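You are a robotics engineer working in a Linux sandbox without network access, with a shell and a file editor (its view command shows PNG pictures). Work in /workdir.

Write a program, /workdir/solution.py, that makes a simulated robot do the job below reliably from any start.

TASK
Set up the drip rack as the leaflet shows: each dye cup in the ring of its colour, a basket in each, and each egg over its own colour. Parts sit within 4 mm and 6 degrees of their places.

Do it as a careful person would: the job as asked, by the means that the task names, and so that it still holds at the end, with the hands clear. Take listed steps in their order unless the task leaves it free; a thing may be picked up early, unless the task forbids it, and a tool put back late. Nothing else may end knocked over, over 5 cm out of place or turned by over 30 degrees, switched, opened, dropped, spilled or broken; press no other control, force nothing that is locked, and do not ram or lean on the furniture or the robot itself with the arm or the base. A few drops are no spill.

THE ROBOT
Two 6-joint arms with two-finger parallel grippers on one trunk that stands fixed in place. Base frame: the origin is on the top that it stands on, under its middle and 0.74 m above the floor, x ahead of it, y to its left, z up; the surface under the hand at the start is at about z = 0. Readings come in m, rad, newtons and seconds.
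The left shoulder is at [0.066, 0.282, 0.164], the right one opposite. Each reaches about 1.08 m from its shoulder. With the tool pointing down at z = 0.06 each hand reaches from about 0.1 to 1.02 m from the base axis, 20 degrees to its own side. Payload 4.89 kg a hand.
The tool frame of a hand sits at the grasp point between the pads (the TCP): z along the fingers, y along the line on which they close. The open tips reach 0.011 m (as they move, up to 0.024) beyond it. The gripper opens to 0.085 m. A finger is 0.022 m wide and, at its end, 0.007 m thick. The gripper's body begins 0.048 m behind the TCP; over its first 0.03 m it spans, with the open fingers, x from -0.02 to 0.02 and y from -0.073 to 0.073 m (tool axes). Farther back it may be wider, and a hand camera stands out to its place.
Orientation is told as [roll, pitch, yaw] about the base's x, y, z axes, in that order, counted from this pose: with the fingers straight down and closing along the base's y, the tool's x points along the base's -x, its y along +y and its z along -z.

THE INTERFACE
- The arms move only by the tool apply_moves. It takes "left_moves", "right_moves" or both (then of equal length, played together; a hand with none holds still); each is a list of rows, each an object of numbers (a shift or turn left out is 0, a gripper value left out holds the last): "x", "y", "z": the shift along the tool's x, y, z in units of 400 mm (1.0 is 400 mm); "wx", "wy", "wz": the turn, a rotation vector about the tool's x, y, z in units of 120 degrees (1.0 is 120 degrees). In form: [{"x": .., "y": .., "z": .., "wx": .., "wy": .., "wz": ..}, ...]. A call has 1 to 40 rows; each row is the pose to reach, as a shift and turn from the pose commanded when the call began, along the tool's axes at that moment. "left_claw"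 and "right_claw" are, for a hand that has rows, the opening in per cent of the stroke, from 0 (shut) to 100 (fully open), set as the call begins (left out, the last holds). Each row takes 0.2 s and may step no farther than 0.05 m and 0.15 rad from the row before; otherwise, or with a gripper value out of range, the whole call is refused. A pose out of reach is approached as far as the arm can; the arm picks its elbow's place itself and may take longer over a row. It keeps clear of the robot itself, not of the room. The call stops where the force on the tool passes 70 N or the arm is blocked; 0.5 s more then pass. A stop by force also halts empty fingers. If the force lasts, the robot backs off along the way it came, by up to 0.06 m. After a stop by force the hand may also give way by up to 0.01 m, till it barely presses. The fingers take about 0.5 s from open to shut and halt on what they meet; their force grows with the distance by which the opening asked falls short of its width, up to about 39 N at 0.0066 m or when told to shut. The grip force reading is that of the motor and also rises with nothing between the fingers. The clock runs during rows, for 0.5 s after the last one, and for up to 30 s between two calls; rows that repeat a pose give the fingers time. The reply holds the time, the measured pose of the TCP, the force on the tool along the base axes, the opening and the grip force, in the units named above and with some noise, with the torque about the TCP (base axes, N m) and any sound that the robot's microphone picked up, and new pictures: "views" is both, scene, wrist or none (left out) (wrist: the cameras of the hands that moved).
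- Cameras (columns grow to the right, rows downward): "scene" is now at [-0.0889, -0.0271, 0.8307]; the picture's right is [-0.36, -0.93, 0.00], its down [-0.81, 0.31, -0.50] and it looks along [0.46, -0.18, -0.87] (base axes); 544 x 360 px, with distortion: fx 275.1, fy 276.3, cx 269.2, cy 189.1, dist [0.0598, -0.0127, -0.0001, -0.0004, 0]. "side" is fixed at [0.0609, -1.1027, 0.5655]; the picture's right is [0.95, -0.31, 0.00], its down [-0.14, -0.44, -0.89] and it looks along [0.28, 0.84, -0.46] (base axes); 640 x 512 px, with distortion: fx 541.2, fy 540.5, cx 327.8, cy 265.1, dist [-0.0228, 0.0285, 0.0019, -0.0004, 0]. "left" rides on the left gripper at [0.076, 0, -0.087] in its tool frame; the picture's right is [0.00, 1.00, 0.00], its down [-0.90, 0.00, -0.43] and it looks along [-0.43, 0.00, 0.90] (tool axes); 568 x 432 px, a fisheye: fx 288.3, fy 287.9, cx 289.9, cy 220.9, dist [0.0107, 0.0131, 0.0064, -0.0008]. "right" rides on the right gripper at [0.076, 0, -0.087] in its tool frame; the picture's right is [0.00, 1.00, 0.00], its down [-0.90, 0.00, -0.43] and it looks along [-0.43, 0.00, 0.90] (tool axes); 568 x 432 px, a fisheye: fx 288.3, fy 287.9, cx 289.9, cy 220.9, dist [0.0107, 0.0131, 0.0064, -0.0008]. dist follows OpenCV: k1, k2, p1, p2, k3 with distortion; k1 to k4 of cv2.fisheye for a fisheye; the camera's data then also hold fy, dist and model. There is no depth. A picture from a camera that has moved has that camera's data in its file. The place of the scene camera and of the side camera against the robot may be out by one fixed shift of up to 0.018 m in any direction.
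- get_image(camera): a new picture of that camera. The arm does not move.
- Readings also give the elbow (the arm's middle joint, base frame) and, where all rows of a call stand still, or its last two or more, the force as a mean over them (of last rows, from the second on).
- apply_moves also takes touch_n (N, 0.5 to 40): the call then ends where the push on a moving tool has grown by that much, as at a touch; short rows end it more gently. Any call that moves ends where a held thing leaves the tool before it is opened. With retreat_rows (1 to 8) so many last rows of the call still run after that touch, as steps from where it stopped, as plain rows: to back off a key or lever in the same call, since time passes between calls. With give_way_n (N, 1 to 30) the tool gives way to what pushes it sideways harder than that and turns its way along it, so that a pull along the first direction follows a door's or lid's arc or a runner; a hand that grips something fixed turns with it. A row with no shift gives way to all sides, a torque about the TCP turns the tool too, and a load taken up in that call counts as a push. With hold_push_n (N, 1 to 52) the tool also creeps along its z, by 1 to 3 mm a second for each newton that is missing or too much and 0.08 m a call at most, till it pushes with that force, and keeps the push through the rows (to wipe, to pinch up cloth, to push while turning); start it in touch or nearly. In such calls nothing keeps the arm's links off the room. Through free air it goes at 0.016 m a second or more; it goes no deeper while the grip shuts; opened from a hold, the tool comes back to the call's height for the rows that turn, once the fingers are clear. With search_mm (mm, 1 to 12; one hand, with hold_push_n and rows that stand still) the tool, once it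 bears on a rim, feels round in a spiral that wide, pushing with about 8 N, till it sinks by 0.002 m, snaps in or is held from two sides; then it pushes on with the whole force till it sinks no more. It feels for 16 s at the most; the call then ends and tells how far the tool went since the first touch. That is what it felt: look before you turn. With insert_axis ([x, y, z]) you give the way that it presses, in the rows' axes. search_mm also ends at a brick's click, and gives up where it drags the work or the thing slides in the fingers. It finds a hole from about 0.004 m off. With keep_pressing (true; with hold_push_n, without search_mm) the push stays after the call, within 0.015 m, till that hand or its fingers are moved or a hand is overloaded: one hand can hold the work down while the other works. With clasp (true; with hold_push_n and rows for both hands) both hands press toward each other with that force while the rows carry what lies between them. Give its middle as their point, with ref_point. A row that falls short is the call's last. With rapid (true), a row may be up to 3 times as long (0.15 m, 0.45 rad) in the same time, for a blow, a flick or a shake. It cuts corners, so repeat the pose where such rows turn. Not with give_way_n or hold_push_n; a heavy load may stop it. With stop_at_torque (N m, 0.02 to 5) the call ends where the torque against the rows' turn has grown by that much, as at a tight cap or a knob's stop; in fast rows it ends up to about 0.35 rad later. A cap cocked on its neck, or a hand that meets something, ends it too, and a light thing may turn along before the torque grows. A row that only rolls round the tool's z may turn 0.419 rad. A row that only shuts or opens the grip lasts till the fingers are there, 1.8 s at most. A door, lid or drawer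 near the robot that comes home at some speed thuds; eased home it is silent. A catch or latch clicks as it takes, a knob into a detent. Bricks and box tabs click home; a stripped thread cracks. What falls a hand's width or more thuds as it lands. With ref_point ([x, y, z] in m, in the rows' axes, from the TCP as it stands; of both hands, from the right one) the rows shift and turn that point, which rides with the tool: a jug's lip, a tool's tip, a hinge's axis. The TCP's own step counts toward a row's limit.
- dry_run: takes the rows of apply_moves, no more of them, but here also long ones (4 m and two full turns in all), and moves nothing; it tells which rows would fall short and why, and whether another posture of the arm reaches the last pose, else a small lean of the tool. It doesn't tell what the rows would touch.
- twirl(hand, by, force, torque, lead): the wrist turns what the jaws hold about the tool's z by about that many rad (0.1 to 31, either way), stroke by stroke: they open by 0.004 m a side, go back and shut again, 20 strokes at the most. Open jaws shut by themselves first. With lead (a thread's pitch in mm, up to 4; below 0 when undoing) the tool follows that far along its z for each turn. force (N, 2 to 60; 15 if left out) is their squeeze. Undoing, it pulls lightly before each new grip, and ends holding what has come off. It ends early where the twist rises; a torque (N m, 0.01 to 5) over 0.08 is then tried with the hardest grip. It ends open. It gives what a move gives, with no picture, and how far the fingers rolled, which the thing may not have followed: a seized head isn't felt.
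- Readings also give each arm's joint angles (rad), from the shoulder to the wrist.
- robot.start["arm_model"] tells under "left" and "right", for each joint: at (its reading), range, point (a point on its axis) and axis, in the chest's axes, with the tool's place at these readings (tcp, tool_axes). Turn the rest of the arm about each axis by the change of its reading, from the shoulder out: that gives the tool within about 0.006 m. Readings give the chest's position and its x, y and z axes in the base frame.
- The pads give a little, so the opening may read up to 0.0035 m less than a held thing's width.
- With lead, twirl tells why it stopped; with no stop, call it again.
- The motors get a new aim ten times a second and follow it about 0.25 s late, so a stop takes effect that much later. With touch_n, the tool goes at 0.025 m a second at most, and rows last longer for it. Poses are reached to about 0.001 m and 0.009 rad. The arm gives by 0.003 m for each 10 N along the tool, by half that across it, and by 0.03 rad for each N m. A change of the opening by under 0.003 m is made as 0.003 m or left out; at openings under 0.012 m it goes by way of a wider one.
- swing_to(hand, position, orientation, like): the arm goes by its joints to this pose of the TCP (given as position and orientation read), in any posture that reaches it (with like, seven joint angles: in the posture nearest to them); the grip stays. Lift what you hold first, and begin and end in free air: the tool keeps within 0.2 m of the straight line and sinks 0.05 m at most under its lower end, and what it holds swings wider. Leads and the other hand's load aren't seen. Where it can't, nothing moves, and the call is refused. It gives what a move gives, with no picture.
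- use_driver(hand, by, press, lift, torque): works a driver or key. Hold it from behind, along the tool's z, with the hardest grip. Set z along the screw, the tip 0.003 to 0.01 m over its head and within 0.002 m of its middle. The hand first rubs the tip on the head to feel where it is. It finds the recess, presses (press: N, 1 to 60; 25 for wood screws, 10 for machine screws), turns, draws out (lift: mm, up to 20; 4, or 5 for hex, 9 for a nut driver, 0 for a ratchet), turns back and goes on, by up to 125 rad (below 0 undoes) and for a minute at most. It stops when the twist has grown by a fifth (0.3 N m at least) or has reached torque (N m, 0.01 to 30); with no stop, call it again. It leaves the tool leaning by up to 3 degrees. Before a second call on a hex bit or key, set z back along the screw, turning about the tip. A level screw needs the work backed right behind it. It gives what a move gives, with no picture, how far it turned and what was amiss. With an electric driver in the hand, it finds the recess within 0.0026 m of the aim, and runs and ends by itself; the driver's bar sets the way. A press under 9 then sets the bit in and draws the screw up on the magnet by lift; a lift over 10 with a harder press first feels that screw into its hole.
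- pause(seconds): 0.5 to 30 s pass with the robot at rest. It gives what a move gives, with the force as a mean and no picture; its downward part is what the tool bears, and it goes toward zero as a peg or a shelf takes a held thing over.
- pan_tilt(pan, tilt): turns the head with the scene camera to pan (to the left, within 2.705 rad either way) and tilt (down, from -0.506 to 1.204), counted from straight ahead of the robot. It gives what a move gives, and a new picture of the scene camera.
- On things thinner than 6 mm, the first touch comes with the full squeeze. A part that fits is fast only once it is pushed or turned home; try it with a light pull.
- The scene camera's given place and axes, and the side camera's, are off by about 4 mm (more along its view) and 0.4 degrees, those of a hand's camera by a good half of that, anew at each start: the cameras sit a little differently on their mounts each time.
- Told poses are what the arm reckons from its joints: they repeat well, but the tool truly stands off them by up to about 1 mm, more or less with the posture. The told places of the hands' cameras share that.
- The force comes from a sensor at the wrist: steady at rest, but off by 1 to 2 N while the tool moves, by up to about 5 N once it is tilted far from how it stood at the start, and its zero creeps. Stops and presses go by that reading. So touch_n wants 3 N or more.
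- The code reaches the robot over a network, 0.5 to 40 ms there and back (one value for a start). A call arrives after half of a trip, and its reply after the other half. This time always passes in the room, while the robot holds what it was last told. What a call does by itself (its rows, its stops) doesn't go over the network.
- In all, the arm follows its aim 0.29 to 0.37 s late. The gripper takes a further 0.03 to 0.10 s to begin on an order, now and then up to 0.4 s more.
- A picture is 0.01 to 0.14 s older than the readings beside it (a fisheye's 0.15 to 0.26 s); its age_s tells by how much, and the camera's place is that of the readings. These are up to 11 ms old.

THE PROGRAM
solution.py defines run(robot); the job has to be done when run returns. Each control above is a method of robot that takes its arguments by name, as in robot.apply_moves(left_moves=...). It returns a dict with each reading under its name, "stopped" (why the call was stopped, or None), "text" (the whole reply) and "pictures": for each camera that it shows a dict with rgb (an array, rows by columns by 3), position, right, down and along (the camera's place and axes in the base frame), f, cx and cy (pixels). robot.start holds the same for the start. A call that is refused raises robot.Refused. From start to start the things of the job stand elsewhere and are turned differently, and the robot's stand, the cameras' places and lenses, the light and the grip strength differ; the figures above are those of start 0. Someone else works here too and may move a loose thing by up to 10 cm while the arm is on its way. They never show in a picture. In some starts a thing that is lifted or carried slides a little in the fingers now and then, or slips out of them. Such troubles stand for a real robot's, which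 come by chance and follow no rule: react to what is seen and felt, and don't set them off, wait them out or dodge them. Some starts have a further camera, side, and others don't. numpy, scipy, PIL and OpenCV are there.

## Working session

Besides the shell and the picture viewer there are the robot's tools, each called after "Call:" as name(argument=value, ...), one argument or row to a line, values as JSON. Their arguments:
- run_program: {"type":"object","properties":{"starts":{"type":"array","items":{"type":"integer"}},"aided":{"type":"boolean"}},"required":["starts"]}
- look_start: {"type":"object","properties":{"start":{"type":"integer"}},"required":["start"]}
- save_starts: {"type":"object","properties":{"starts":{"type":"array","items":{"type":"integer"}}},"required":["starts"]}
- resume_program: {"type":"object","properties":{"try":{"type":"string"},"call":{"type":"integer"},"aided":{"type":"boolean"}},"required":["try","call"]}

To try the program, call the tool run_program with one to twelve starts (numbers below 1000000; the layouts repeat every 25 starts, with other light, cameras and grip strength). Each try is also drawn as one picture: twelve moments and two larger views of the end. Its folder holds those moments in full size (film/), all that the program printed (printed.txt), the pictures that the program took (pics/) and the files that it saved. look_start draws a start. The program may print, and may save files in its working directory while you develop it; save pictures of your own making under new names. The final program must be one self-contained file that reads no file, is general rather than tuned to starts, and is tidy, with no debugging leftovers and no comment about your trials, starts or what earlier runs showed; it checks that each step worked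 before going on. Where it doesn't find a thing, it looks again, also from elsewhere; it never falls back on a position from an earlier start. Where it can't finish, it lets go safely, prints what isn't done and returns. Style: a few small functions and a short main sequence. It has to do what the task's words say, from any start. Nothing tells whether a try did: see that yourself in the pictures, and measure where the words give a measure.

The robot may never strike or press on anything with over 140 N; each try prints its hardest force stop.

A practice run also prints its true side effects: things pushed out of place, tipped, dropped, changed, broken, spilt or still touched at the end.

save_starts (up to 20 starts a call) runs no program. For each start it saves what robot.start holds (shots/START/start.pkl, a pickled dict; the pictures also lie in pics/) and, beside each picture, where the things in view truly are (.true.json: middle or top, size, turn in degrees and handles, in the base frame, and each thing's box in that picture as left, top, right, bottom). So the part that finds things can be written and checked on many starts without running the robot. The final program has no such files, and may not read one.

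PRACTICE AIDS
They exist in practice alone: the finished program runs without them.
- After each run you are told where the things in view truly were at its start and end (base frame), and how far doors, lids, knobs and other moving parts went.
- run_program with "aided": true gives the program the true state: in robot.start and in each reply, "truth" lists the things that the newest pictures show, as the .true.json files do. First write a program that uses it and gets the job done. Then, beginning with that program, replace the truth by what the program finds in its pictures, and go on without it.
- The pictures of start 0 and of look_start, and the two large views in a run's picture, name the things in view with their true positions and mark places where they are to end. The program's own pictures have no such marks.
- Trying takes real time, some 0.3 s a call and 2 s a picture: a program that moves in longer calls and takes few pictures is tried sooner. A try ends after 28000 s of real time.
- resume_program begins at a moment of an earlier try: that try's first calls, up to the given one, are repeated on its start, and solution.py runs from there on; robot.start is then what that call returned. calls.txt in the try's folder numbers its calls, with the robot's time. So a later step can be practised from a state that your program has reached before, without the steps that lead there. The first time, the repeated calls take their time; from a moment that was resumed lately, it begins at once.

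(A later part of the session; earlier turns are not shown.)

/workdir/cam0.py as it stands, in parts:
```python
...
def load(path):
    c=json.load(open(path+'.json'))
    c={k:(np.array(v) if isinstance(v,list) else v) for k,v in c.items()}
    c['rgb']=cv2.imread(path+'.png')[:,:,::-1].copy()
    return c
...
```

```bash
cd /workdir
mkdir -p src; cat > src/10_head.py <<'E'
"""Set up the drip rack: cups in their rings, a basket in each cup, each egg upright over its colour."""
from dataclasses import dataclass
from functools import cached_property

import cv2
import numpy as np
from scipy.spatial import cKDTree
from scipy.spatial.transform import Rotation

X, Y, Z = np.eye(3)
DOWN = np.diag([-1.0, 1.0, -1.0, 1.0])      # the tool with its fingers straight down


# ---------------------------------------------------------------- frames

def frame(shift=(0, 0, 0), turn=(0, 0, 0)):
    """4x4 poses from shifts and rotation vectors."""
    shift, turn = np.broadcast_arrays(np.asarray(shift, float), np.asarray(turn, float))
    pose = np.tile(np.eye(4), shift.shape[:-1] + (1, 1))
    pose[..., :3, :3] = Rotation.from_rotvec(turn.reshape(-1, 3).copy()).as_matrix().reshape(turn.shape + (3,))
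    pose[..., :3, 3] = shift
    return pose


def about(axis, degrees):
    return frame(turn=np.radians(degrees)[..., None] * axis)


def carry(pose, points):
    """Points of a frame, told in the frame that the pose is given in."""
    return points @ np.swapaxes(pose[..., :3, :3], -1, -2) + pose[..., None, :3, 3]


def rotvec(pose):
    return Rotation.from_matrix(pose[..., :3, :3]).as_rotvec()


def dot(a, b):
    return (a * b).sum(-1)


def norm(a):
    return np.linalg.norm(a, axis=-1)


def unit(a):
    return a / (norm(a)[..., None] + 1e-12)


def tilt(pose, sign=1):
    """Degrees between the z axis of a pose and the vertical."""
    return np.degrees(np.arccos(np.clip(sign * pose[..., 2, 2], -1, 1)))


E
cat > src/20_arm.py <<'E'
# ---------------------------------------------------------------- the arms

UPPER, FORE, SIDEWAYS, WRIST, HAND = 0.425, 0.392, 0.134, 0.1, 0.242      # link lengths
STROKE = 0.085
PARKED = np.array([1.57, -0.45, 1.1, 0.65, 1.57, 0.0])      # joints with the arm folded behind its base
READY = np.array([0.0, -0.25, 1.8, 1.55, 1.57, 0.0])        # joints with the hand high in front of its base


class Arm:
    """Kinematics and moves of one arm. The left arm is the mirror image of the right one."""

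    def __init__(self, robot, name):
        model = robot.start['arm_model'][name]
        self.robot, self.name, self.reply = robot, name, robot.start
        self.mirror = np.array([1, -1 if name == 'left' else 1, 1])
        self.base = np.add(model['point'][0], robot.start['chest position'])
        self.limits = np.delete(model['range'], 2, 0)
        self.mount = np.eye(4)      # correction to the told pose of the hand's camera

    @property
    def pose(self):
        turn = Rotation.from_euler('xyz', self.reply[self.name + '_orientation'])
        return frame(self.reply[self.name + '_position'], turn.as_rotvec()) @ DOWN

    @property
    def joints(self):
        return np.delete(self.reply[self.name + '_joint angles'], 2)

    @property
    def gap(self):
        return self.reply[self.name + '_finger_gap']

    def inverse(self, pose):
        """Joints for tool poses, elbow up; NaN where out of reach."""
        x, z = pose[..., :3, 0] * self.mirror, pose[..., :3, 2] * self.mirror
        wrist = (pose[..., :3, 3] - self.base) * self.mirror - HAND * z
        with np.errstate(invalid='ignore'):
            pan = np.arctan2(wrist[..., 1], wrist[..., 0]) - np.arcsin(SIDEWAYS / norm(wrist[..., :2]))
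            out = np.stack([np.cos(pan), np.sin(pan), 0 * pan], -1)
            pitch = np.arctan2(-dot(z, out), -z[..., 2])
            link = np.cos(pitch)[..., None] * out - np.sin(pitch)[..., None] * Z
            a, b = dot(wrist - WRIST * link, out), (wrist - WRIST * link)[..., 2]
            elbow = np.arccos((a * a + b * b - UPPER ** 2 - FORE ** 2) / (2 * UPPER * FORE))
            lift = np.arctan2(a, b) - np.arctan2(FORE * np.sin(elbow), UPPER + FORE * np.cos(elbow))
            q = np.stack([pan, lift, elbow, lift + elbow - pitch, np.arccos(dot(z, np.cross(Z, out))),
                          np.arctan2(dot(x, np.cross(link, z)), -dot(x, link))], -1)
        inside = (q > self.limits[:, 0] + 0.08) & (q < self.limits[:, 1] - 0.08) & (elbow[..., None] > 0.25)
        return np.where(inside.all(-1, keepdims=True), q, np.nan)

    def forward(self, q):
        """Tool poses, and the links as (start, end, radius) from the base outward."""
        pan, lift, elbow, wrist1, wrist2, roll = np.moveaxis(q, -1, 0)[..., None]
        out = np.cos(pan) * X + np.sin(pan) * Y
        side = np.cross(Z, out)
        bend = UPPER * (np.sin(lift) * out + np.cos(lift) * Z)
        w1 = bend + FORE * (np.sin(lift + elbow) * out + np.cos(lift + elbow) * Z)
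        link = np.cos(lift + elbow - wrist1) * out - np.sin(lift + elbow - wrist1) * Z
        z = np.cross(side, link) * np.sin(wrist2) + side * np.cos(wrist2)
        x = np.cross(link, z) * np.sin(roll) - link * np.cos(roll)
        w2, w3 = w1 + SIDEWAYS * side, w1 + SIDEWAYS * side + WRIST * link
        links = [(0 * out - 0.16 * Z, 0 * out + 0.02 * Z, 0.06), (0.038 * side, 0.158 * side, 0.06),
                 (0.138 * side, bend + 0.138 * side, 0.05), (bend + 0.027 * side, bend + 0.147 * side, 0.055),
                 (bend, w1, 0.04), (w1 - 0.013 * side, w2, 0.05), (w2, w3, 0.05), (w3 - 0.02 * z, w3 + 0.1 * z, 0.045)]
        pose = frame(self.base + (w3 + HAND * z) * self.mirror)
        pose[..., :3, :3] = np.stack([x * self.mirror, np.cross(z * self.mirror, x * self.mirror), z * self.mirror], -1)
        return pose, [(self.base + a * self.mirror, self.base + b * self.mirror, r) for a, b, r in links]

    def rows(self, poses):
        """Rows for a run of poses, with rotation vectors that go on smoothly past half a turn."""
        steps, rows, last = np.linalg.inv(self.pose) @ poses, [], np.zeros(3)
        for step, turn in zip(steps, rotvec(steps)):
            last = min(turn, turn - 2 * np.pi * unit(turn), key=lambda other: norm(other - last))
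            values = np.r_[step[:3, 3] / 0.4, last / np.radians(120)]
            rows.append(dict(zip(('x', 'y', 'z', 'wx', 'wy', 'wz'), values.tolist())))
        return rows

    def call(self, rows, opening=None, **options):
        if opening is not None:
            options[self.name + '_claw'] = float(np.clip(100 * opening / STROKE, 0, 100))
        self.reply = self.robot.apply_moves(**{self.name + '_moves': rows}, **options)
        return not self.reply['stopped']

    def follow(self, poses, step=0.035, **options):
        """Move through densely spaced poses. False if the arm was stopped on the way."""
        lengths = np.maximum(norm(np.diff(poses[:, :3, 3], axis=0)) / step,
                             norm(rotvec(np.linalg.inv(poses[:-1]) @ poses[1:])) / 0.11)
        along = np.r_[0, np.cumsum(lengths)]
        marks = np.linspace(0, along[-1], int(along[-1]) + 2)[1:]
        poses = poses[np.searchsorted(along, marks - 1e-9)]
        return all(self.call(self.rows(run), **options) for run in np.array_split(poses, len(poses) // 24 + 1))

    def straight(self, goal, **options):
        start, share = self.pose, np.linspace(0, 1, 200)[:, None]
        poses = frame(share * (goal - start)[:3, 3]) @ start @ frame(turn=share * rotvec(np.linalg.inv(start) @ goal))
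        return self.follow(poses, **options)

    def swing(self, q):
        """Go by the joints to a posture, in stages short enough to keep the path known."""
        stages = int(np.abs(q - self.joints).max() / 0.9) + 1
        for stage in np.linspace(self.joints, q, stages + 1)[1:]:
            pose = self.forward(stage)[0] @ DOWN
            self.reply = self.robot.swing_to(
                hand=self.name, position=pose[:3, 3].tolist(), like=np.insert(stage, 2, 0).tolist(),
                orientation=Rotation.from_matrix(pose[:3, :3]).as_euler('xyz').tolist())

    def fold(self, posture):
        """Raise the hand above the base, turn the base, and take a posture."""
        self.swing(np.r_[self.joints[0], PARKED[1:5], self.joints[5]])
        self.swing(np.r_[posture[0], PARKED[1:5], posture[5]])
        self.swing(posture)


E
cat > build.sh <<'E'
cat /workdir/src/*.py > /workdir/prog.py
E
sh build.sh
cat > solution.py <<'E'
import sys,pickle
sys.path.insert(0,'/workdir')
from prog import *
def run(robot):
    L,R=Arm(robot,'left'),Arm(robot,'right')
    log=[];T=list(robot.start['truth'])
    L.fold(PARKED)
    q=READY.copy();q[0]=0.85;q[5]=1.57
    if abs(R.inverse(R.pose)-R.joints).max()<0.1: R.follow(R.forward(np.linspace(R.joints,q,200))[0])
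    else: R.fold(q)
    def snap():
        r=robot.get_image(camera='right');log.append((r['pictures']['right'],R.pose));T.extend(r['truth'])
    for k,a in enumerate(np.arange(0.85,-1.7,-0.42)):
        q[0]=a;R.follow(R.forward(np.linspace(R.joints,q,200))[0]);snap()
    rack=[t for t in T if t['name']=='drip rack'][0]['centre']
    for dy,yaw,z in((-0.1,0,0.2),(0,-85,0.2),(0,85,0.2),(0.1,0,0.2)):
        G=frame([rack[0],rack[1]+dy,z])@about(Z,yaw)@DOWN
        R.follow(R.forward(np.linspace(R.joints,R.inverse(G),200))[0]);R.call([{}]);snap()
    r=robot.get_image(camera='scene')
    pickle.dump((log,list({(t['name'],tuple(t['centre'])):t for t in T}.values()),r['pictures']['scene']),open('survey.pkl','wb'))
E
python3 -c "
from prog import *;import pickle
class R: start=pickle.load(open('shots/13/start.pkl','rb'))
for n in('left','right'):
    a=Arm(R,n);print(np.round(a.forward(a.joints)[0]-a.pose,3).max(),a.inverse(a.pose)-a.joints);print(a.forward(READY)[0][:3,3],a.forward(PARKED)[0][:3,3],a.inverse(a.forward(PARKED)[0]))
"
```

```text
0.001 [ 4.59004220e-05 -2.60094475e-04 -6.25324354e-04 -1.63186566e-04
  1.33493360e-03 -1.95311659e-03]
[0.44696855 0.28570729 0.34183943] [-0.07387133  0.26742047  0.61665494] [ 1.57000000e+00 -4.50000000e-01  1.10000000e+00  6.50000000e-01
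  1.57000000e+00 -2.21956195e-16]
0.0 [-4.15110915e+00  9.61938492e-01  3.15726538e-01  1.27766503e+00
 -2.03673205e-04 -4.15110915e+00]
[ 0.44696855 -0.28590729  0.34183943] [-0.07387133 -0.26762047  0.61665494] [ 1.57000000e+00 -4.50000000e-01  1.10000000e+00  6.50000000e-01
  1.57000000e+00 -2.21956195e-16]
```

Call:
run_program(
  starts=[13,8],
  aided=true,
)

```text
start 13: the program ran to its end; ended at 50 s after 38 calls; force stops 0; side effects: none; picture: runs/007_start13/film.png
truly, at the start (base frame, m): red dye cup middle [0.302, -0.265, 0.038], turned -89.0 degrees; drip basket middle [0.28, -0.816, 0.026], turned -163.0 degrees; red egg middle [0.43, -0.881, 0.021], turned 73.0 degrees; yellow dye cup middle [0.189, -0.348, 0.038], turned -178.0 degrees; drip basket middle [0.158, -0.87, 0.026], turned 178.0 degrees; yellow egg middle [0.59, -0.347, 0.021], turned -144.0 degrees; green dye cup middle [0.14, -0.626, 0.038], turned -36.0 degrees; drip basket middle [0.419, -0.968, 0.026], turned 93.0 degrees; green egg middle [0.182, -0.782, 0.021], turned -78.0 degrees; blue dye cup middle [0.489, -0.337, 0.038], turned -87.0 degrees; drip basket middle [0.292, -0.947, 0.026], turned 166.0 degrees; blue egg middle [0.333, -0.355, 0.021], turned 166.0 degrees; clear cover middle [0.412, -0.12, 0.054], turned -90.0 degrees; egg holder middle [0.272, -0.605, 0.007], turned -90.0 degrees; drip rack middle [0.417, -0.605, 0.025], turned -90.0 degrees; steel post middle [0.262, -0.155, 0.066], turned -90.0 degrees
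truly, at the end (base frame, m): red dye cup middle [0.302, -0.265, 0.038], turned -89.0 degrees; drip basket middle [0.28, -0.816, 0.026], turned -163.0 degrees; red egg middle [0.43, -0.881, 0.021], turned 73.0 degrees; yellow dye cup middle [0.189, -0.348, 0.038], turned -178.0 degrees; drip basket middle [0.158, -0.87, 0.026], turned 178.0 degrees; yellow egg middle [0.59, -0.347, 0.021], turned -144.0 degrees; green dye cup middle [0.14, -0.626, 0.038], turned -36.0 degrees; drip basket middle [0.419, -0.968, 0.026], turned 93.0 degrees; green egg middle [0.182, -0.782, 0.021], turned -78.0 degrees; blue dye cup middle [0.489, -0.337, 0.038], turned -87.0 degrees; drip basket middle [0.292, -0.947, 0.026], turned 166.0 degrees; blue egg middle [0.333, -0.355, 0.021], turned 166.0 degrees; drip rack middle [0.417, -0.605, 0.025], turned -90.0 degrees; leaflet middle [0.596, -0.655, 0.133], turned -90.0 degrees; egg holder middle [0.272, -0.605, 0.007], turned -90.0 degrees; steel post middle [0.262, -0.155, 0.066], turned -90.0 degrees

start 8: the program ran to its end; ended at 52 s after 39 calls; force stops 0; side effects: none; picture: runs/007_start8/film.png
truly, at the start (base frame, m): red dye cup middle [0.21, -0.392, 0.038], turned 57.0 degrees; drip basket middle [0.176, -0.63, 0.026], turned -178.0 degrees; red egg middle [0.317, -0.809, 0.021], turned -9.0 degrees; yellow dye cup middle [0.6, -0.296, 0.038], turned 6.0 degrees; drip basket middle [0.133, -0.821, 0.026], turned -58.0 degrees; yellow egg middle [0.272, -0.503, 0.035], turned -90.0 degrees; green dye cup middle [0.213, -0.282, 0.038], turned 172.0 degrees; drip basket middle [0.454, -0.911, 0.026], turned 90.0 degrees; green egg middle [0.146, -0.537, 0.021], turned -62.0 degrees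; blue dye cup middle [0.469, -0.308, 0.038], turned 147.0 degrees; drip basket middle [0.555, -0.918, 0.026], turned 160.0 degrees; blue egg middle [0.324, -0.432, 0.021], turned -163.0 degrees; clear cover middle [0.412, -0.12, 0.054], turned -90.0 degrees; steel post middle [0.262, -0.155, 0.066], turned -90.0 degrees; carrying knob middle [0.262, -0.07, 0.017], turned -90.0 degrees; wooden block middle [0.262, -0.155, 0.017], turned -90.0 degrees
truly, at the end (base frame, m): red dye cup middle [0.21, -0.392, 0.038], turned 57.0 degrees; drip basket middle [0.176, -0.63, 0.026], turned -178.0 degrees; red egg middle [0.317, -0.809, 0.021], turned -9.0 degrees; yellow dye cup middle [0.6, -0.296, 0.038], turned 6.0 degrees; drip basket middle [0.133, -0.821, 0.026], turned -58.0 degrees; yellow egg middle [0.272, -0.503, 0.035], turned -90.0 degrees; green dye cup middle [0.213, -0.282, 0.038], turned 172.0 degrees; drip basket middle [0.454, -0.911, 0.026], turned 90.0 degrees; green egg middle [0.146, -0.537, 0.021], turned -62.0 degrees; blue dye cup middle [0.469, -0.308, 0.038], turned 147.0 degrees; drip basket middle [0.555, -0.918, 0.026], turned 160.0 degrees; blue egg middle [0.324, -0.432, 0.021], turned -163.0 degrees; drip rack middle [0.417, -0.605, 0.025], turned -90.0 degrees; leaflet middle [0.591, -0.613, 0.133], turned -88.0 degrees; egg holder middle [0.272, -0.605, 0.007], turned -90.0 degrees; steel post middle [0.262, -0.155, 0.066], turned -90.0 degrees
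```

```bash
cd /workdir; python3 -c "
import cv2,numpy as np,pickle
log,T,sc=pickle.load(open('runs/007_start8/survey.pkl','rb'))
ims=[cv2.resize(p['rgb'][:,:,::-1],(426,324)) for p,_ in log]+[cv2.resize(sc['rgb'][:,:,::-1],(426,324))]
f=cv2.imread('runs/007_start13/film.png')[:400]
cv2.imwrite('tmp/a.png',np.vstack([np.hstack(ims[i*4:i*4+4]) for i in range(3)]+[cv2.resize(f,(1704,532))]))
"
```

```text
(no output)
```

View /workdir/tmp/a.png

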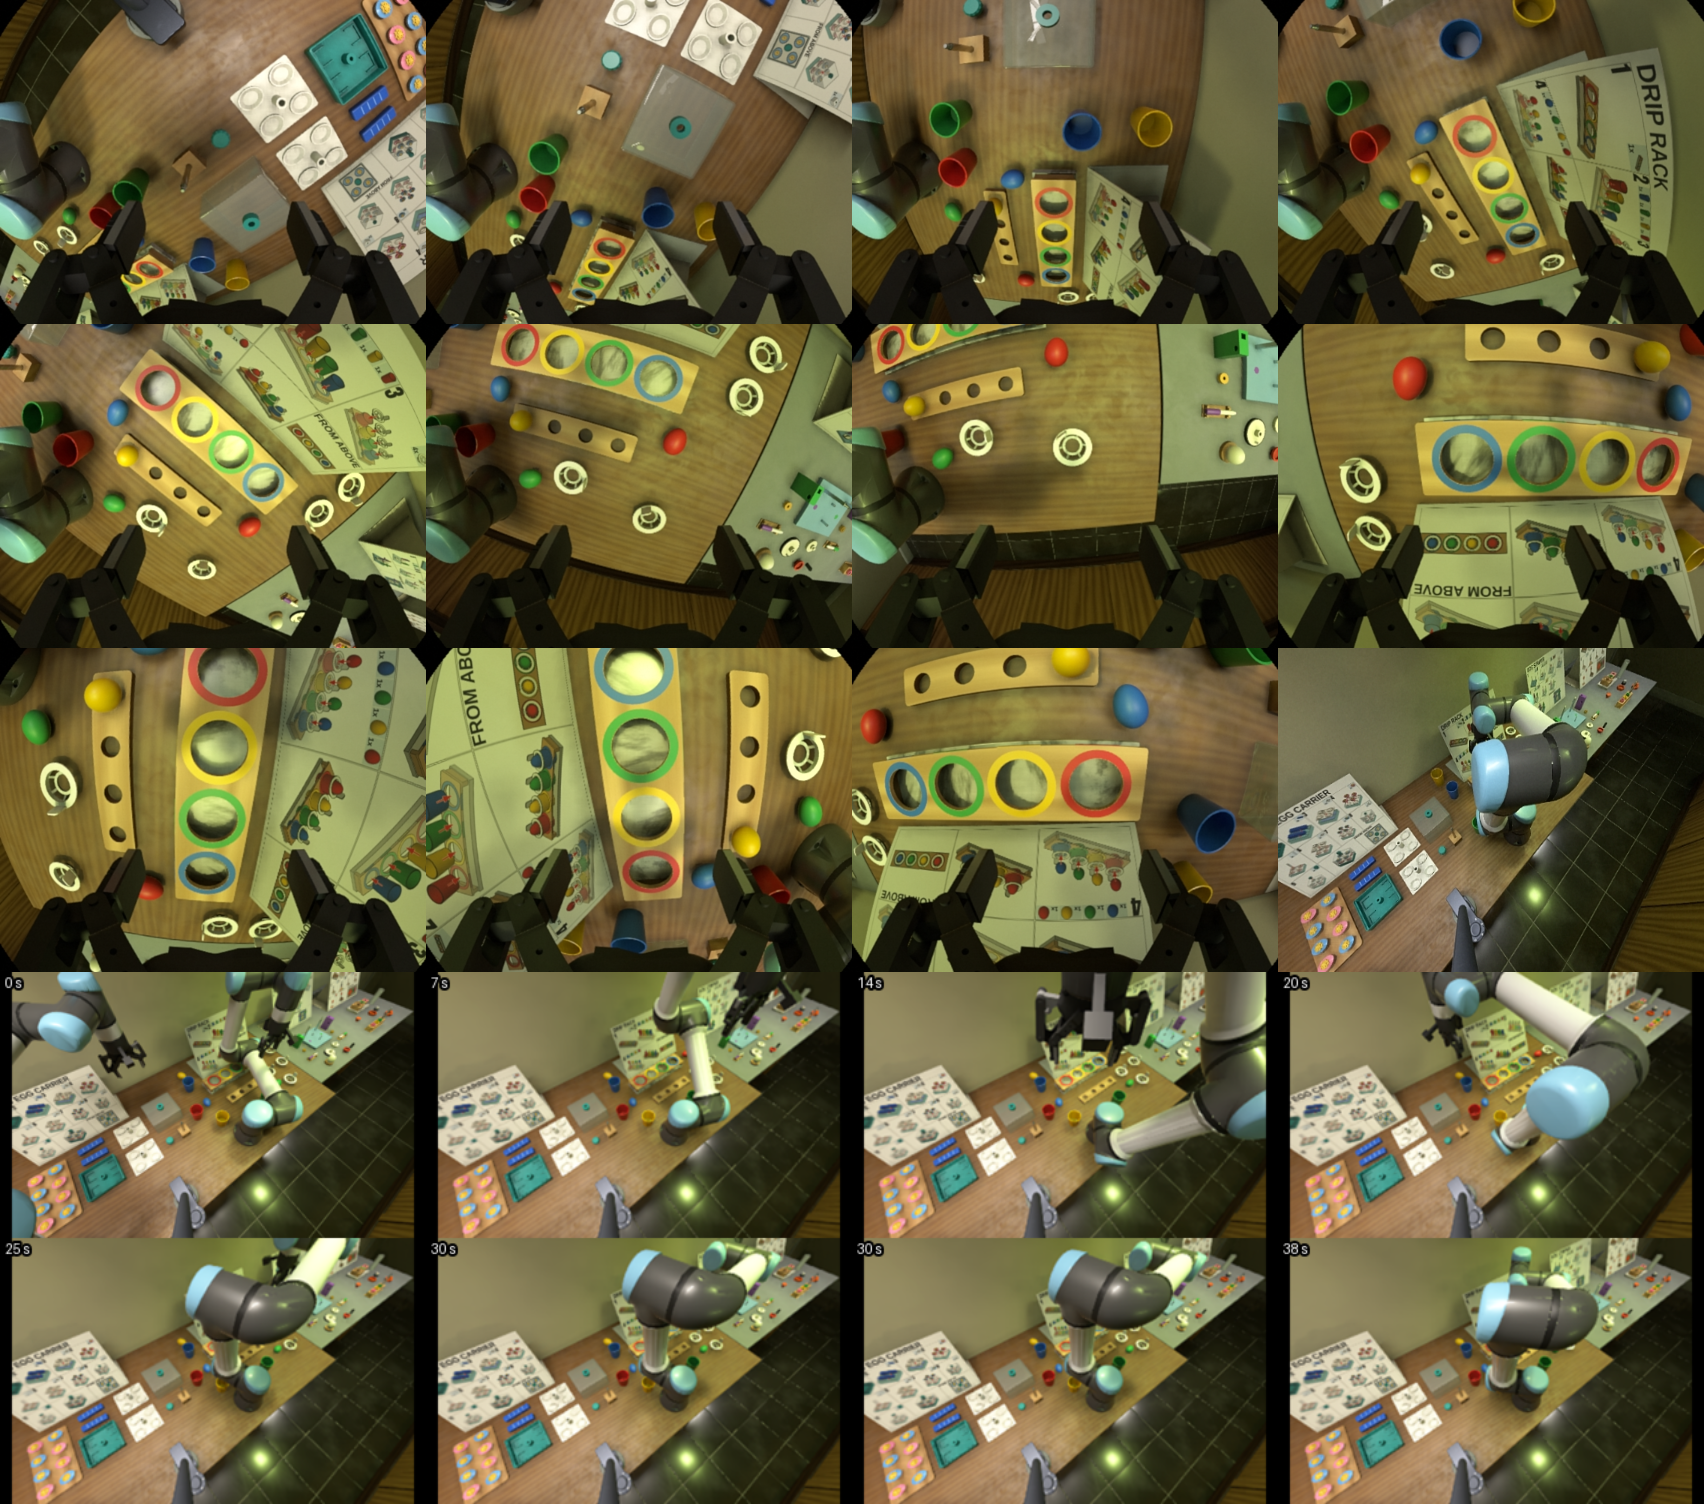

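Call:
run_program(
  starts=[100,127,155,182,216,240,270,298,324,346],
  aided=true,
)

```text
start 100: the program ran to its end; ended at 45 s after 35 calls; force stops 0; side effects: none; picture: runs/008_start100/film.png
truly, at the start (base frame, m): red dye cup middle [0.383, 0.049, 0.038], turned -63.0 degrees; drip basket middle [0.202, -0.422, 0.026], turned 161.0 degrees; red egg middle [0.179, -0.1, 0.021], turned 49.0 degrees; yellow dye cup middle [0.221, 0.135, 0.038], turned -82.0 degrees; drip basket middle [0.185, -0.534, 0.026], turned 110.0 degrees; yellow egg middle [0.39, 0.151, 0.021], turned 105.0 degrees; green dye cup middle [0.163, 0.009, 0.038], turned -145.0 degrees; drip basket middle [0.347, -0.502, 0.026], turned -87.0 degrees; green egg middle [0.41, -0.594, 0.021], turned 156.0 degrees; blue dye cup middle [0.518, 0.119, 0.038], turned -169.0 degrees; drip basket middle [0.602, -0.527, 0.026], turned 21.0 degrees; blue egg middle [0.28, 0.0, 0.021], turned 79.0 degrees; leaflet middle [0.591, -0.244, 0.133], turned -88.0 degrees; drip rack middle [0.417, -0.205, 0.025], turned -90.0 degrees; clear cover middle [0.412, 0.28, 0.054], turned -90.0 degrees; egg holder middle [0.272, -0.205, 0.007], turned -90.0 degrees
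truly, at the end (base frame, m): red dye cup middle [0.383, 0.049, 0.038], turned -63.0 degrees; drip basket middle [0.202, -0.422, 0.026], turned 161.0 degrees; red egg middle [0.179, -0.1, 0.021], turned 49.0 degrees; yellow dye cup middle [0.221, 0.135, 0.038], turned -82.0 degrees; drip basket middle [0.185, -0.534, 0.026], turned 110.0 degrees; yellow egg middle [0.39, 0.151, 0.021], turned 105.0 degrees; green dye cup middle [0.163, 0.009, 0.038], turned -145.0 degrees; drip basket middle [0.347, -0.502, 0.026], turned -87.0 degrees; green egg middle [0.41, -0.594, 0.021], turned 156.0 degrees; blue dye cup middle [0.518, 0.119, 0.038], turned -169.0 degrees; drip basket middle [0.602, -0.527, 0.026], turned 21.0 degrees; blue egg middle [0.28, 0.0, 0.021], turned 79.0 degrees; drip rack middle [0.417, -0.205, 0.025], turned -90.0 degrees; leaflet middle [0.591, -0.244, 0.133], turned -88.0 degrees; egg holder middle [0.272, -0.205, 0.007], turned -90.0 degrees; steel post middle [0.262, 0.245, 0.066], turned -90.0 degrees

start 127: the program ran to its end; ended at 47 s after 35 calls; force stops 0; side effects: none; picture: runs/008_start127/film.png
truly, at the start (base frame, m): red dye cup middle [0.355, 0.219, 0.038], turned 108.0 degrees; drip basket middle [0.148, -0.284, 0.026], turned 11.0 degrees; red egg middle [0.3, -0.297, 0.021], turned 113.0 degrees; yellow dye cup middle [0.31, 0.116, 0.038], turned -84.0 degrees; drip basket middle [0.261, -0.419, 0.026], turned -100.0 degrees; yellow egg middle [0.145, 0.094, 0.021], turned 145.0 degrees; green dye cup middle [0.461, 0.172, 0.038], turned 34.0 degrees; drip basket middle [0.382, -0.407, 0.026], turned -82.0 degrees; green egg middle [0.169, -0.028, 0.021], turned 45.0 degrees; blue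 dye cup middle [0.638, 0.182, 0.038], turned -33.0 degrees; drip basket middle [0.584, -0.426, 0.026], turned -126.0 degrees; blue egg middle [0.185, -0.165, 0.021], turned -38.0 degrees; leaflet middle [0.595, -0.111, 0.133], turned -88.0 degrees; clear cover middle [0.412, 0.38, 0.054], turned -90.0 degrees; drip rack middle [0.417, -0.105, 0.025], turned -90.0 degrees; steel post middle [0.262, 0.345, 0.066], turned -90.0 degrees
truly, at the end (base frame, m): red dye cup middle [0.355, 0.219, 0.038], turned 108.0 degrees; drip basket middle [0.148, -0.284, 0.026], turned 11.0 degrees; red egg middle [0.3, -0.297, 0.021], turned 113.0 degrees; yellow dye cup middle [0.31, 0.116, 0.038], turned -84.0 degrees; drip basket middle [0.261, -0.419, 0.026], turned -100.0 degrees; yellow egg middle [0.145, 0.094, 0.021], turned 145.0 degrees; green dye cup middle [0.461, 0.172, 0.038], turned 34.0 degrees; drip basket middle [0.382, -0.407, 0.026], turned -82.0 degrees; green egg middle [0.169, -0.028, 0.021], turned 45.0 degrees; blue dye cup middle [0.638, 0.182, 0.038], turned -33.0 degrees; drip basket middle [0.584, -0.426, 0.026], turned -126.0 degrees; blue egg middle [0.185, -0.165, 0.021], turned -38.0 degrees; drip rack middle [0.417, -0.105, 0.025], turned -90.0 degrees; leaflet middle [0.595, -0.111, 0.133], turned -88.0 degrees; egg holder middle [0.272, -0.105, 0.007], turned -90.0 degrees; steel post middle [0.262, 0.345, 0.066], turned -90.0 degrees

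start 155: the program ran to its end; ended at 47 s after 35 calls; force stops 0; side effects: none; picture: runs/008_start155/film.png
truly, at the start (base frame, m): red dye cup middle [0.375, 0.096, 0.038], turned 159.0 degrees; drip basket middle [0.192, -0.383, 0.026], turned -78.0 degrees; red egg middle [0.294, -0.219, 0.035], turned -87.0 degrees; yellow dye cup middle [0.219, 0.125, 0.038], turned -74.0 degrees; drip basket middle [0.201, -0.528, 0.026], turned 119.0 degrees; yellow egg middle [0.173, -0.29, 0.021], turned 101.0 degrees; green dye cup middle [0.131, 0.024, 0.038], turned 90.0 degrees; drip basket middle [0.365, -0.505, 0.026], turned -43.0 degrees; green egg middle [0.127, -0.078, 0.021], turned 49.0 degrees; blue dye cup middle [0.501, 0.138, 0.038], turned 30.0 degrees; drip basket middle [0.522, -0.54, 0.026], turned 173.0 degrees; blue egg middle [0.179, -0.18, 0.021], turned 134.0 degrees; leaflet middle [0.608, -0.156, 0.133], turned -89.0 degrees; clear cover middle [0.412, 0.28, 0.054], turned -90.0 degrees; drip rack middle [0.417, -0.205, 0.025], turned -90.0 degrees; egg tray middle [0.435, 0.465, 0.021], turned -90.0 degrees
truly, at the end (base frame, m): red dye cup middle [0.375, 0.096, 0.038], turned 159.0 degrees; drip basket middle [0.192, -0.383, 0.026], turned -78.0 degrees; red egg middle [0.294, -0.219, 0.035], turned -87.0 degrees; yellow dye cup middle [0.219, 0.125, 0.038], turned -74.0 degrees; drip basket middle [0.201, -0.528, 0.026], turned 119.0 degrees; yellow egg middle [0.173, -0.29, 0.021], turned 101.0 degrees; green dye cup middle [0.131, 0.024, 0.038], turned 90.0 degrees; drip basket middle [0.365, -0.505, 0.026], turned -43.0 degrees; green egg middle [0.127, -0.078, 0.021], turned 49.0 degrees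; blue dye cup middle [0.501, 0.138, 0.038], turned 30.0 degrees; drip basket middle [0.522, -0.54, 0.026], turned 173.0 degrees; blue egg middle [0.179, -0.18, 0.021], turned 134.0 degrees; drip rack middle [0.417, -0.205, 0.025], turned -90.0 degrees; leaflet middle [0.608, -0.156, 0.133], turned -89.0 degrees; egg holder middle [0.292, -0.185, 0.007], turned -87.0 degrees; steel post middle [0.262, 0.245, 0.066], turned -90.0 degrees

start 182: the program ran to its end; ended at 52 s after 36 calls; force stops 0; side effects: none; picture: runs/008_start182/film.png
truly, at the start (base frame, m): red dye cup middle [0.302, -0.085, 0.038], turned -129.0 degrees; drip basket middle [0.231, -0.515, 0.026], turned -76.0 degrees; red egg middle [0.295, -0.339, 0.035], turned -87.0 degrees; yellow dye cup middle [0.316, 0.036, 0.038], turned -142.0 degrees; drip basket middle [0.22, -0.634, 0.026], turned -99.0 degrees; yellow egg middle [0.416, 0.049, 0.021], turned -38.0 degrees; green dye cup middle [0.183, -0.123, 0.038], turned -169.0 degrees; drip basket middle [0.333, -0.628, 0.026], turned -135.0 degrees; green egg middle [0.208, -0.413, 0.021], turned 152.0 degrees; blue dye cup middle [0.514, -0.012, 0.038], turned -86.0 degrees; drip basket middle [0.587, -0.609, 0.026], turned 154.0 degrees; blue egg middle [0.168, -0.215, 0.021], turned 103.0 degrees; green pen holder middle [0.34, -0.855, 0.042], turned -90.0 degrees; leaflet middle [0.586, -1.02, 0.133], turned -90.0 degrees; thumb nut middle [0.272, -0.86, 0.008], turned -90.0 degrees; clear cover middle [0.412, 0.18, 0.054], turned -90.0 degrees
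truly, at the end (base frame, m): red dye cup middle [0.302, -0.085, 0.038], turned -129.0 degrees; drip basket middle [0.231, -0.515, 0.026], turned -76.0 degrees; red egg middle [0.295, -0.339, 0.035], turned -87.0 degrees; yellow dye cup middle [0.316, 0.036, 0.038], turned -142.0 degrees; drip basket middle [0.22, -0.634, 0.026], turned -99.0 degrees; yellow egg middle [0.416, 0.049, 0.021], turned -38.0 degrees; green dye cup middle [0.183, -0.123, 0.038], turned -169.0 degrees; drip basket middle [0.333, -0.628, 0.026], turned -135.0 degrees; green egg middle [0.208, -0.413, 0.021], turned 152.0 degrees; blue dye cup middle [0.514, -0.012, 0.038], turned -86.0 degrees; drip basket middle [0.587, -0.609, 0.026], turned 154.0 degrees; blue egg middle [0.168, -0.215, 0.021], turned 103.0 degrees; drip rack middle [0.417, -0.305, 0.025], turned -90.0 degrees; leaflet middle [0.614, -0.31, 0.133], turned -90.0 degrees; egg holder middle [0.293, -0.305, 0.007], turned -87.0 degrees; steel post middle [0.262, 0.145, 0.066], turned -90.0 degrees

start 216: the program ran to its end; ended at 46 s after 35 calls; force stops 0; side effects: none; picture: runs/008_start216/film.png
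truly, at the start (base frame, m): red dye cup middle [0.645, 0.193, 0.038], turned -124.0 degrees; drip basket middle [0.127, -0.289, 0.026], turned -144.0 degrees; red egg middle [0.153, -0.107, 0.021], turned -149.0 degrees; yellow dye cup middle [0.107, 0.224, 0.038], turned -166.0 degrees; drip basket middle [0.259, -0.358, 0.026], turned -148.0 degrees; yellow egg middle [0.381, 0.156, 0.021], turned -168.0 degrees; green dye cup middle [0.298, 0.172, 0.038], turned -2.0 degrees; drip basket middle [0.405, -0.444, 0.026], turned -19.0 degrees; green egg middle [0.386, -0.345, 0.021], turned -38.0 degrees; blue dye cup middle [0.456, 0.241, 0.038], turned 164.0 degrees; drip basket middle [0.595, -0.439, 0.026], turned -166.0 degrees; blue egg middle [0.334, -0.02, 0.021], turned -91.0 degrees; leaflet middle [0.594, -0.118, 0.133], turned -89.0 degrees; drip rack middle [0.417, -0.105, 0.025], turned -90.0 degrees; clear cover middle [0.412, 0.38, 0.054], turned -90.0 degrees; steel post middle [0.262, 0.345, 0.066], turned -90.0 degrees
truly, at the end (base frame, m): red dye cup middle [0.645, 0.193, 0.038], turned -124.0 degrees; drip basket middle [0.127, -0.289, 0.026], turned -144.0 degrees; red egg middle [0.153, -0.107, 0.021], turned -149.0 degrees; yellow dye cup middle [0.107, 0.224, 0.038], turned -166.0 degrees; drip basket middle [0.259, -0.358, 0.026], turned -148.0 degrees; yellow egg middle [0.381, 0.156, 0.021], turned -168.0 degrees; green dye cup middle [0.298, 0.172, 0.038], turned -2.0 degrees; drip basket middle [0.405, -0.444, 0.026], turned -19.0 degrees; green egg middle [0.386, -0.345, 0.021], turned -38.0 degrees; blue dye cup middle [0.456, 0.241, 0.038], turned 164.0 degrees; drip basket middle [0.595, -0.439, 0.026], turned -166.0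 degrees; blue egg middle [0.334, -0.02, 0.021], turned -91.0 degrees; drip rack middle [0.417, -0.105, 0.025], turned -90.0 degrees; leaflet middle [0.594, -0.118, 0.133], turned -89.0 degrees; egg holder middle [0.272, -0.105, 0.007], turned -90.0 degrees; steel post middle [0.262, 0.345, 0.066], turned -90.0 degrees

start 240: the program ran to its end; ended at 49 s after 36 calls; force stops 0; side effects: none; picture: runs/008_start240/film.png
truly, at the start (base frame, m): red dye cup middle [0.384, 0.236, 0.038], turned -103.0 degrees; drip basket middle [0.119, -0.224, 0.026], turned -22.0 degrees; red egg middle [0.272, -0.139, 0.035], turned -90.0 degrees; yellow dye cup middle [0.111, 0.133, 0.038], turned -99.0 degrees; drip basket middle [0.229, -0.425, 0.026], turned 122.0 degrees; yellow egg middle [0.286, 0.259, 0.021], turned -10.0 degrees; green dye cup middle [0.262, 0.123, 0.038], turned 32.0 degrees; drip basket middle [0.246, -0.308, 0.026], turned 88.0 degrees; green egg middle [0.166, 0.022, 0.021], turned -171.0 degrees; blue dye cup middle [0.556, 0.237, 0.038], turned -122.0 degrees; drip basket middle [0.451, -0.437, 0.026], turned -58.0 degrees; blue egg middle [0.162, -0.108, 0.021], turned 20.0 degrees; clear cover middle [0.412, 0.38, 0.054], turned -90.0 degrees; leaflet middle [0.603, -0.146, 0.133], turned -88.0 degrees; egg tray middle [0.435, 0.565, 0.021], turned -90.0 degrees; drip rack middle [0.417, -0.105, 0.025], turned -90.0 degrees
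truly, at the end (base frame, m): red dye cup middle [0.384, 0.236, 0.038], turned -103.0 degrees; drip basket middle [0.119, -0.224, 0.026], turned -22.0 degrees; red egg middle [0.272, -0.139, 0.035], turned -90.0 degrees; yellow dye cup middle [0.111, 0.133, 0.038], turned -99.0 degrees; drip basket middle [0.229, -0.425, 0.026], turned 122.0 degrees; yellow egg middle [0.286, 0.259, 0.021], turned -10.0 degrees; green dye cup middle [0.262, 0.123, 0.038], turned 32.0 degrees; drip basket middle [0.246, -0.308, 0.026], turned 88.0 degrees; green egg middle [0.166, 0.022, 0.021], turned -171.0 degrees; blue dye cup middle [0.556, 0.237, 0.038], turned -122.0 degrees; drip basket middle [0.451, -0.437, 0.026], turned -58.0 degrees; blue egg middle [0.162, -0.108, 0.021], turned 20.0 degrees; drip rack middle [0.417, -0.105, 0.025], turned -90.0 degrees; leaflet middle [0.603, -0.146, 0.133], turned -88.0 degrees; egg holder middle [0.272, -0.105, 0.007], turned -90.0 degrees; steel post middle [0.262, 0.345, 0.066], turned -90.0 degrees

start 270: the program ran to its end; ended at 47 s after 35 calls; force stops 0; side effects: none; picture: runs/008_start270/film.png
truly, at the start (base frame, m): red dye cup middle [0.352, -0.049, 0.038], turned -100.0 degrees; drip basket middle [0.213, -0.476, 0.026], turned -106.0 degrees; red egg middle [0.161, -0.236, 0.021], turned -107.0 degrees; yellow dye cup middle [0.256, 0.055, 0.038], turned -2.0 degrees; drip basket middle [0.116, -0.601, 0.026], turned 88.0 degrees; yellow egg middle [0.253, -0.029, 0.021], turned 23.0 degrees; green dye cup middle [0.186, -0.35, 0.038], turned 29.0 degrees; drip basket middle [0.292, -0.62, 0.026], turned 168.0 degrees; green egg middle [0.312, -0.408, 0.035], turned -93.0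 degrees; blue dye cup middle [0.575, 0.068, 0.038], turned -27.0 degrees; drip basket middle [0.559, -0.557, 0.026], turned 115.0 degrees; blue egg middle [0.131, -0.044, 0.021], turned 94.0 degrees; leaflet middle [0.597, -0.247, 0.133], turned -94.0 degrees; clear cover middle [0.412, 0.18, 0.054], turned -90.0 degrees; drip rack middle [0.417, -0.305, 0.025], turned -90.0 degrees; egg holder middle [0.317, -0.306, 0.007], turned -93.0 degrees
truly, at the end (base frame, m): red dye cup middle [0.352, -0.049, 0.038], turned -100.0 degrees; drip basket middle [0.213, -0.476, 0.026], turned -106.0 degrees; red egg middle [0.161, -0.236, 0.021], turned -107.0 degrees; yellow dye cup middle [0.256, 0.055, 0.038], turned -2.0 degrees; drip basket middle [0.116, -0.601, 0.026], turned 88.0 degrees; yellow egg middle [0.253, -0.029, 0.021], turned 23.0 degrees; green dye cup middle [0.186, -0.35, 0.038], turned 29.0 degrees; drip basket middle [0.292, -0.62, 0.026], turned 168.0 degrees; green egg middle [0.312, -0.408, 0.035], turned -93.0 degrees; blue dye cup middle [0.575, 0.068, 0.038], turned -27.0 degrees; drip basket middle [0.559, -0.557, 0.026], turned 115.0 degrees; blue egg middle [0.131, -0.044, 0.021], turned 94.0 degrees; drip rack middle [0.417, -0.305, 0.025], turned -90.0 degrees; leaflet middle [0.597, -0.247, 0.133], turned -94.0 degrees; egg holder middle [0.317, -0.306, 0.007], turned -93.0 degrees; steel post middle [0.262, 0.145, 0.066], turned -90.0 degrees

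start 298: the program ran to its end; ended at 49 s after 35 calls; force stops 0; side effects: none; picture: runs/008_start298/film.png
truly, at the start (base frame, m): red dye cup middle [0.379, -0.412, 0.038], turned -22.0 degrees; drip basket middle [0.255, -0.911, 0.026], turned -70.0 degrees; red egg middle [0.139, -0.606, 0.021], turned -85.0 degrees; yellow dye cup middle [0.268, -0.34, 0.038], turned 55.0 degrees; drip basket middle [0.311, -1.018, 0.026], turned -85.0 degrees; yellow egg middle [0.142, -0.729, 0.021], turned -172.0 degrees; green dye cup middle [0.206, -0.449, 0.038], turned 86.0 degrees; drip basket middle [0.424, -0.97, 0.026], turned 82.0 degrees; green egg middle [0.159, -0.99, 0.021], turned -168.0 degrees; blue dye cup middle [0.535, -0.407, 0.038], turned 115.0 degrees; drip basket middle [0.544, -1.02, 0.026], turned 76.0 degrees; blue egg middle [0.144, -0.868, 0.021], turned 80.0 degrees; drip rack middle [0.417, -0.705, 0.025], turned -90.0 degrees; egg holder middle [0.272, -0.705, 0.007], turned -90.0 degrees; leaflet middle [0.585, -0.727, 0.133], turned -91.0 degrees; clear cover middle [0.412, -0.22, 0.054], turned -90.0 degrees
truly, at the end (base frame, m): red dye cup middle [0.379, -0.412, 0.038], turned -22.0 degrees; drip basket middle [0.255, -0.911, 0.026], turned -70.0 degrees; red egg middle [0.139, -0.606, 0.021], turned -85.0 degrees; yellow dye cup middle [0.268, -0.34, 0.038], turned 55.0 degrees; drip basket middle [0.311, -1.018, 0.026], turned -85.0 degrees; yellow egg middle [0.142, -0.729, 0.021], turned -172.0 degrees; green dye cup middle [0.206, -0.449, 0.038], turned 86.0 degrees; drip basket middle [0.424, -0.97, 0.026], turned 82.0 degrees; green egg middle [0.159, -0.99, 0.021], turned -168.0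 degrees; blue dye cup middle [0.535, -0.407, 0.038], turned 115.0 degrees; drip basket middle [0.544, -1.02, 0.026], turned 76.0 degrees; blue egg middle [0.144, -0.868, 0.021], turned 80.0 degrees; drip rack middle [0.417, -0.705, 0.025], turned -90.0 degrees; leaflet middle [0.585, -0.727, 0.133], turned -91.0 degrees; egg holder middle [0.272, -0.705, 0.007], turned -90.0 degrees; steel post middle [0.262, -0.255, 0.066], turned -90.0 degrees

start 324: the program ran to its end; ended at 48 s after 36 calls; force stops 0; side effects: none; picture: runs/008_start324/film.png
truly, at the start (base frame, m): red dye cup middle [0.387, 0.243, 0.038], turned -9.0 degrees; drip basket middle [0.163, -0.312, 0.026], turned -154.0 degrees; red egg middle [0.092, -0.173, 0.021], turned -160.0 degrees; yellow dye cup middle [0.277, 0.144, 0.038], turned 81.0 degrees; drip basket middle [0.209, -0.437, 0.026], turned -97.0 degrees; yellow egg middle [0.116, 0.182, 0.021], turned 29.0 degrees; green dye cup middle [0.152, 0.089, 0.038], turned 6.0 degrees; drip basket middle [0.378, -0.402, 0.026], turned -24.0 degrees; green egg middle [0.02, -0.289, 0.021], turned -82.0 degrees; blue dye cup middle [0.487, 0.163, 0.038], turned -86.0 degrees; drip basket middle [0.501, -0.405, 0.026], turned -179.0 degrees; blue egg middle [0.129, -0.028, 0.021], turned 5.0 degrees; leaflet middle [0.566, -0.105, 0.133], turned -90.0 degrees; clear cover middle [0.362, 0.38, 0.054], turned -90.0 degrees; drip rack middle [0.367, -0.105, 0.025], turned -90.0 degrees; egg tray middle [0.385, 0.565, 0.021], turned -90.0 degrees
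truly, at the end (base frame, m): red dye cup middle [0.387, 0.243, 0.038], turned -9.0 degrees; drip basket middle [0.163, -0.312, 0.026], turned -154.0 degrees; red egg middle [0.092, -0.173, 0.021], turned -160.0 degrees; yellow dye cup middle [0.277, 0.144, 0.038], turned 81.0 degrees; drip basket middle [0.209, -0.437, 0.026], turned -97.0 degrees; yellow egg middle [0.116, 0.182, 0.021], turned 29.0 degrees; green dye cup middle [0.152, 0.089, 0.038], turned 6.0 degrees; drip basket middle [0.378, -0.402, 0.026], turned -24.0 degrees; green egg middle [0.02, -0.289, 0.021], turned -82.0 degrees; blue dye cup middle [0.487, 0.163, 0.038], turned -86.0 degrees; drip basket middle [0.501, -0.405, 0.026], turned -179.0 degrees; blue egg middle [0.129, -0.028, 0.021], turned 5.0 degrees; drip rack middle [0.367, -0.105, 0.025], turned -90.0 degrees; leaflet middle [0.566, -0.105, 0.133], turned -90.0 degrees; egg holder middle [0.222, -0.105, 0.007], turned -90.0 degrees; steel post middle [0.212, 0.345, 0.066], turned -90.0 degrees

start 346: the program ran to its end; ended at 47 s after 35 calls; force stops 0; side effects: none; picture: runs/008_start346/film.png
truly, at the start (base frame, m): red dye cup middle [0.397, 0.138, 0.038], turned -89.0 degrees; drip basket middle [0.054, -0.27, 0.026], turned -78.0 degrees; red egg middle [0.209, -0.242, 0.021], turned 105.0 degrees; yellow dye cup middle [0.16, 0.103, 0.038], turned 98.0 degrees; drip basket middle [0.253, -0.481, 0.026], turned -37.0 degrees; yellow egg middle [0.268, 0.108, 0.021], turned -84.0 degrees; green dye cup middle [0.194, -0.143, 0.038], turned -155.0 degrees; drip basket middle [0.261, -0.356, 0.026], turned -29.0 degrees; green egg middle [0.303, -0.255, 0.035], turned -92.0 degrees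; blue dye cup middle [0.553, 0.179, 0.038], turned 117.0 degrees; drip basket middle [0.543, -0.466, 0.026], turned -3.0 degrees; blue egg middle [0.177, 0.009, 0.021], turned 27.0 degrees; clear cover middle [0.412, 0.33, 0.054], turned -90.0 degrees; leaflet middle [0.594, -0.15, 0.133], turned -91.0 degrees; drip rack middle [0.417, -0.155, 0.025], turned -90.0 degrees; steel post middle [0.262, 0.295, 0.066], turned -90.0 degrees
truly, at the end (base frame, m): red dye cup middle [0.397, 0.138, 0.038], turned -89.0 degrees; drip basket middle [0.054, -0.27, 0.026], turned -78.0 degrees; red egg middle [0.209, -0.242, 0.021], turned 105.0 degrees; yellow dye cup middle [0.16, 0.103, 0.038], turned 98.0 degrees; drip basket middle [0.253, -0.481, 0.026], turned -37.0 degrees; yellow egg middle [0.268, 0.108, 0.021], turned -84.0 degrees; green dye cup middle [0.194, -0.143, 0.038], turned -155.0 degrees; drip basket middle [0.261, -0.356, 0.026], turned -29.0 degrees; green egg middle [0.303, -0.255, 0.035], turned -92.0 degrees; blue dye cup middle [0.553, 0.179, 0.038], turned 117.0 degrees; drip basket middle [0.543, -0.466, 0.026], turned -3.0 degrees; blue egg middle [0.177, 0.009, 0.021], turned 27.0 degrees; drip rack middle [0.417, -0.155, 0.025], turned -90.0 degrees; leaflet middle [0.594, -0.15, 0.133], turned -91.0 degrees; egg holder middle [0.307, -0.153, 0.007], turned -92.0 degrees; steel post middle [0.262, 0.295, 0.066], turned -90.0 degrees
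```

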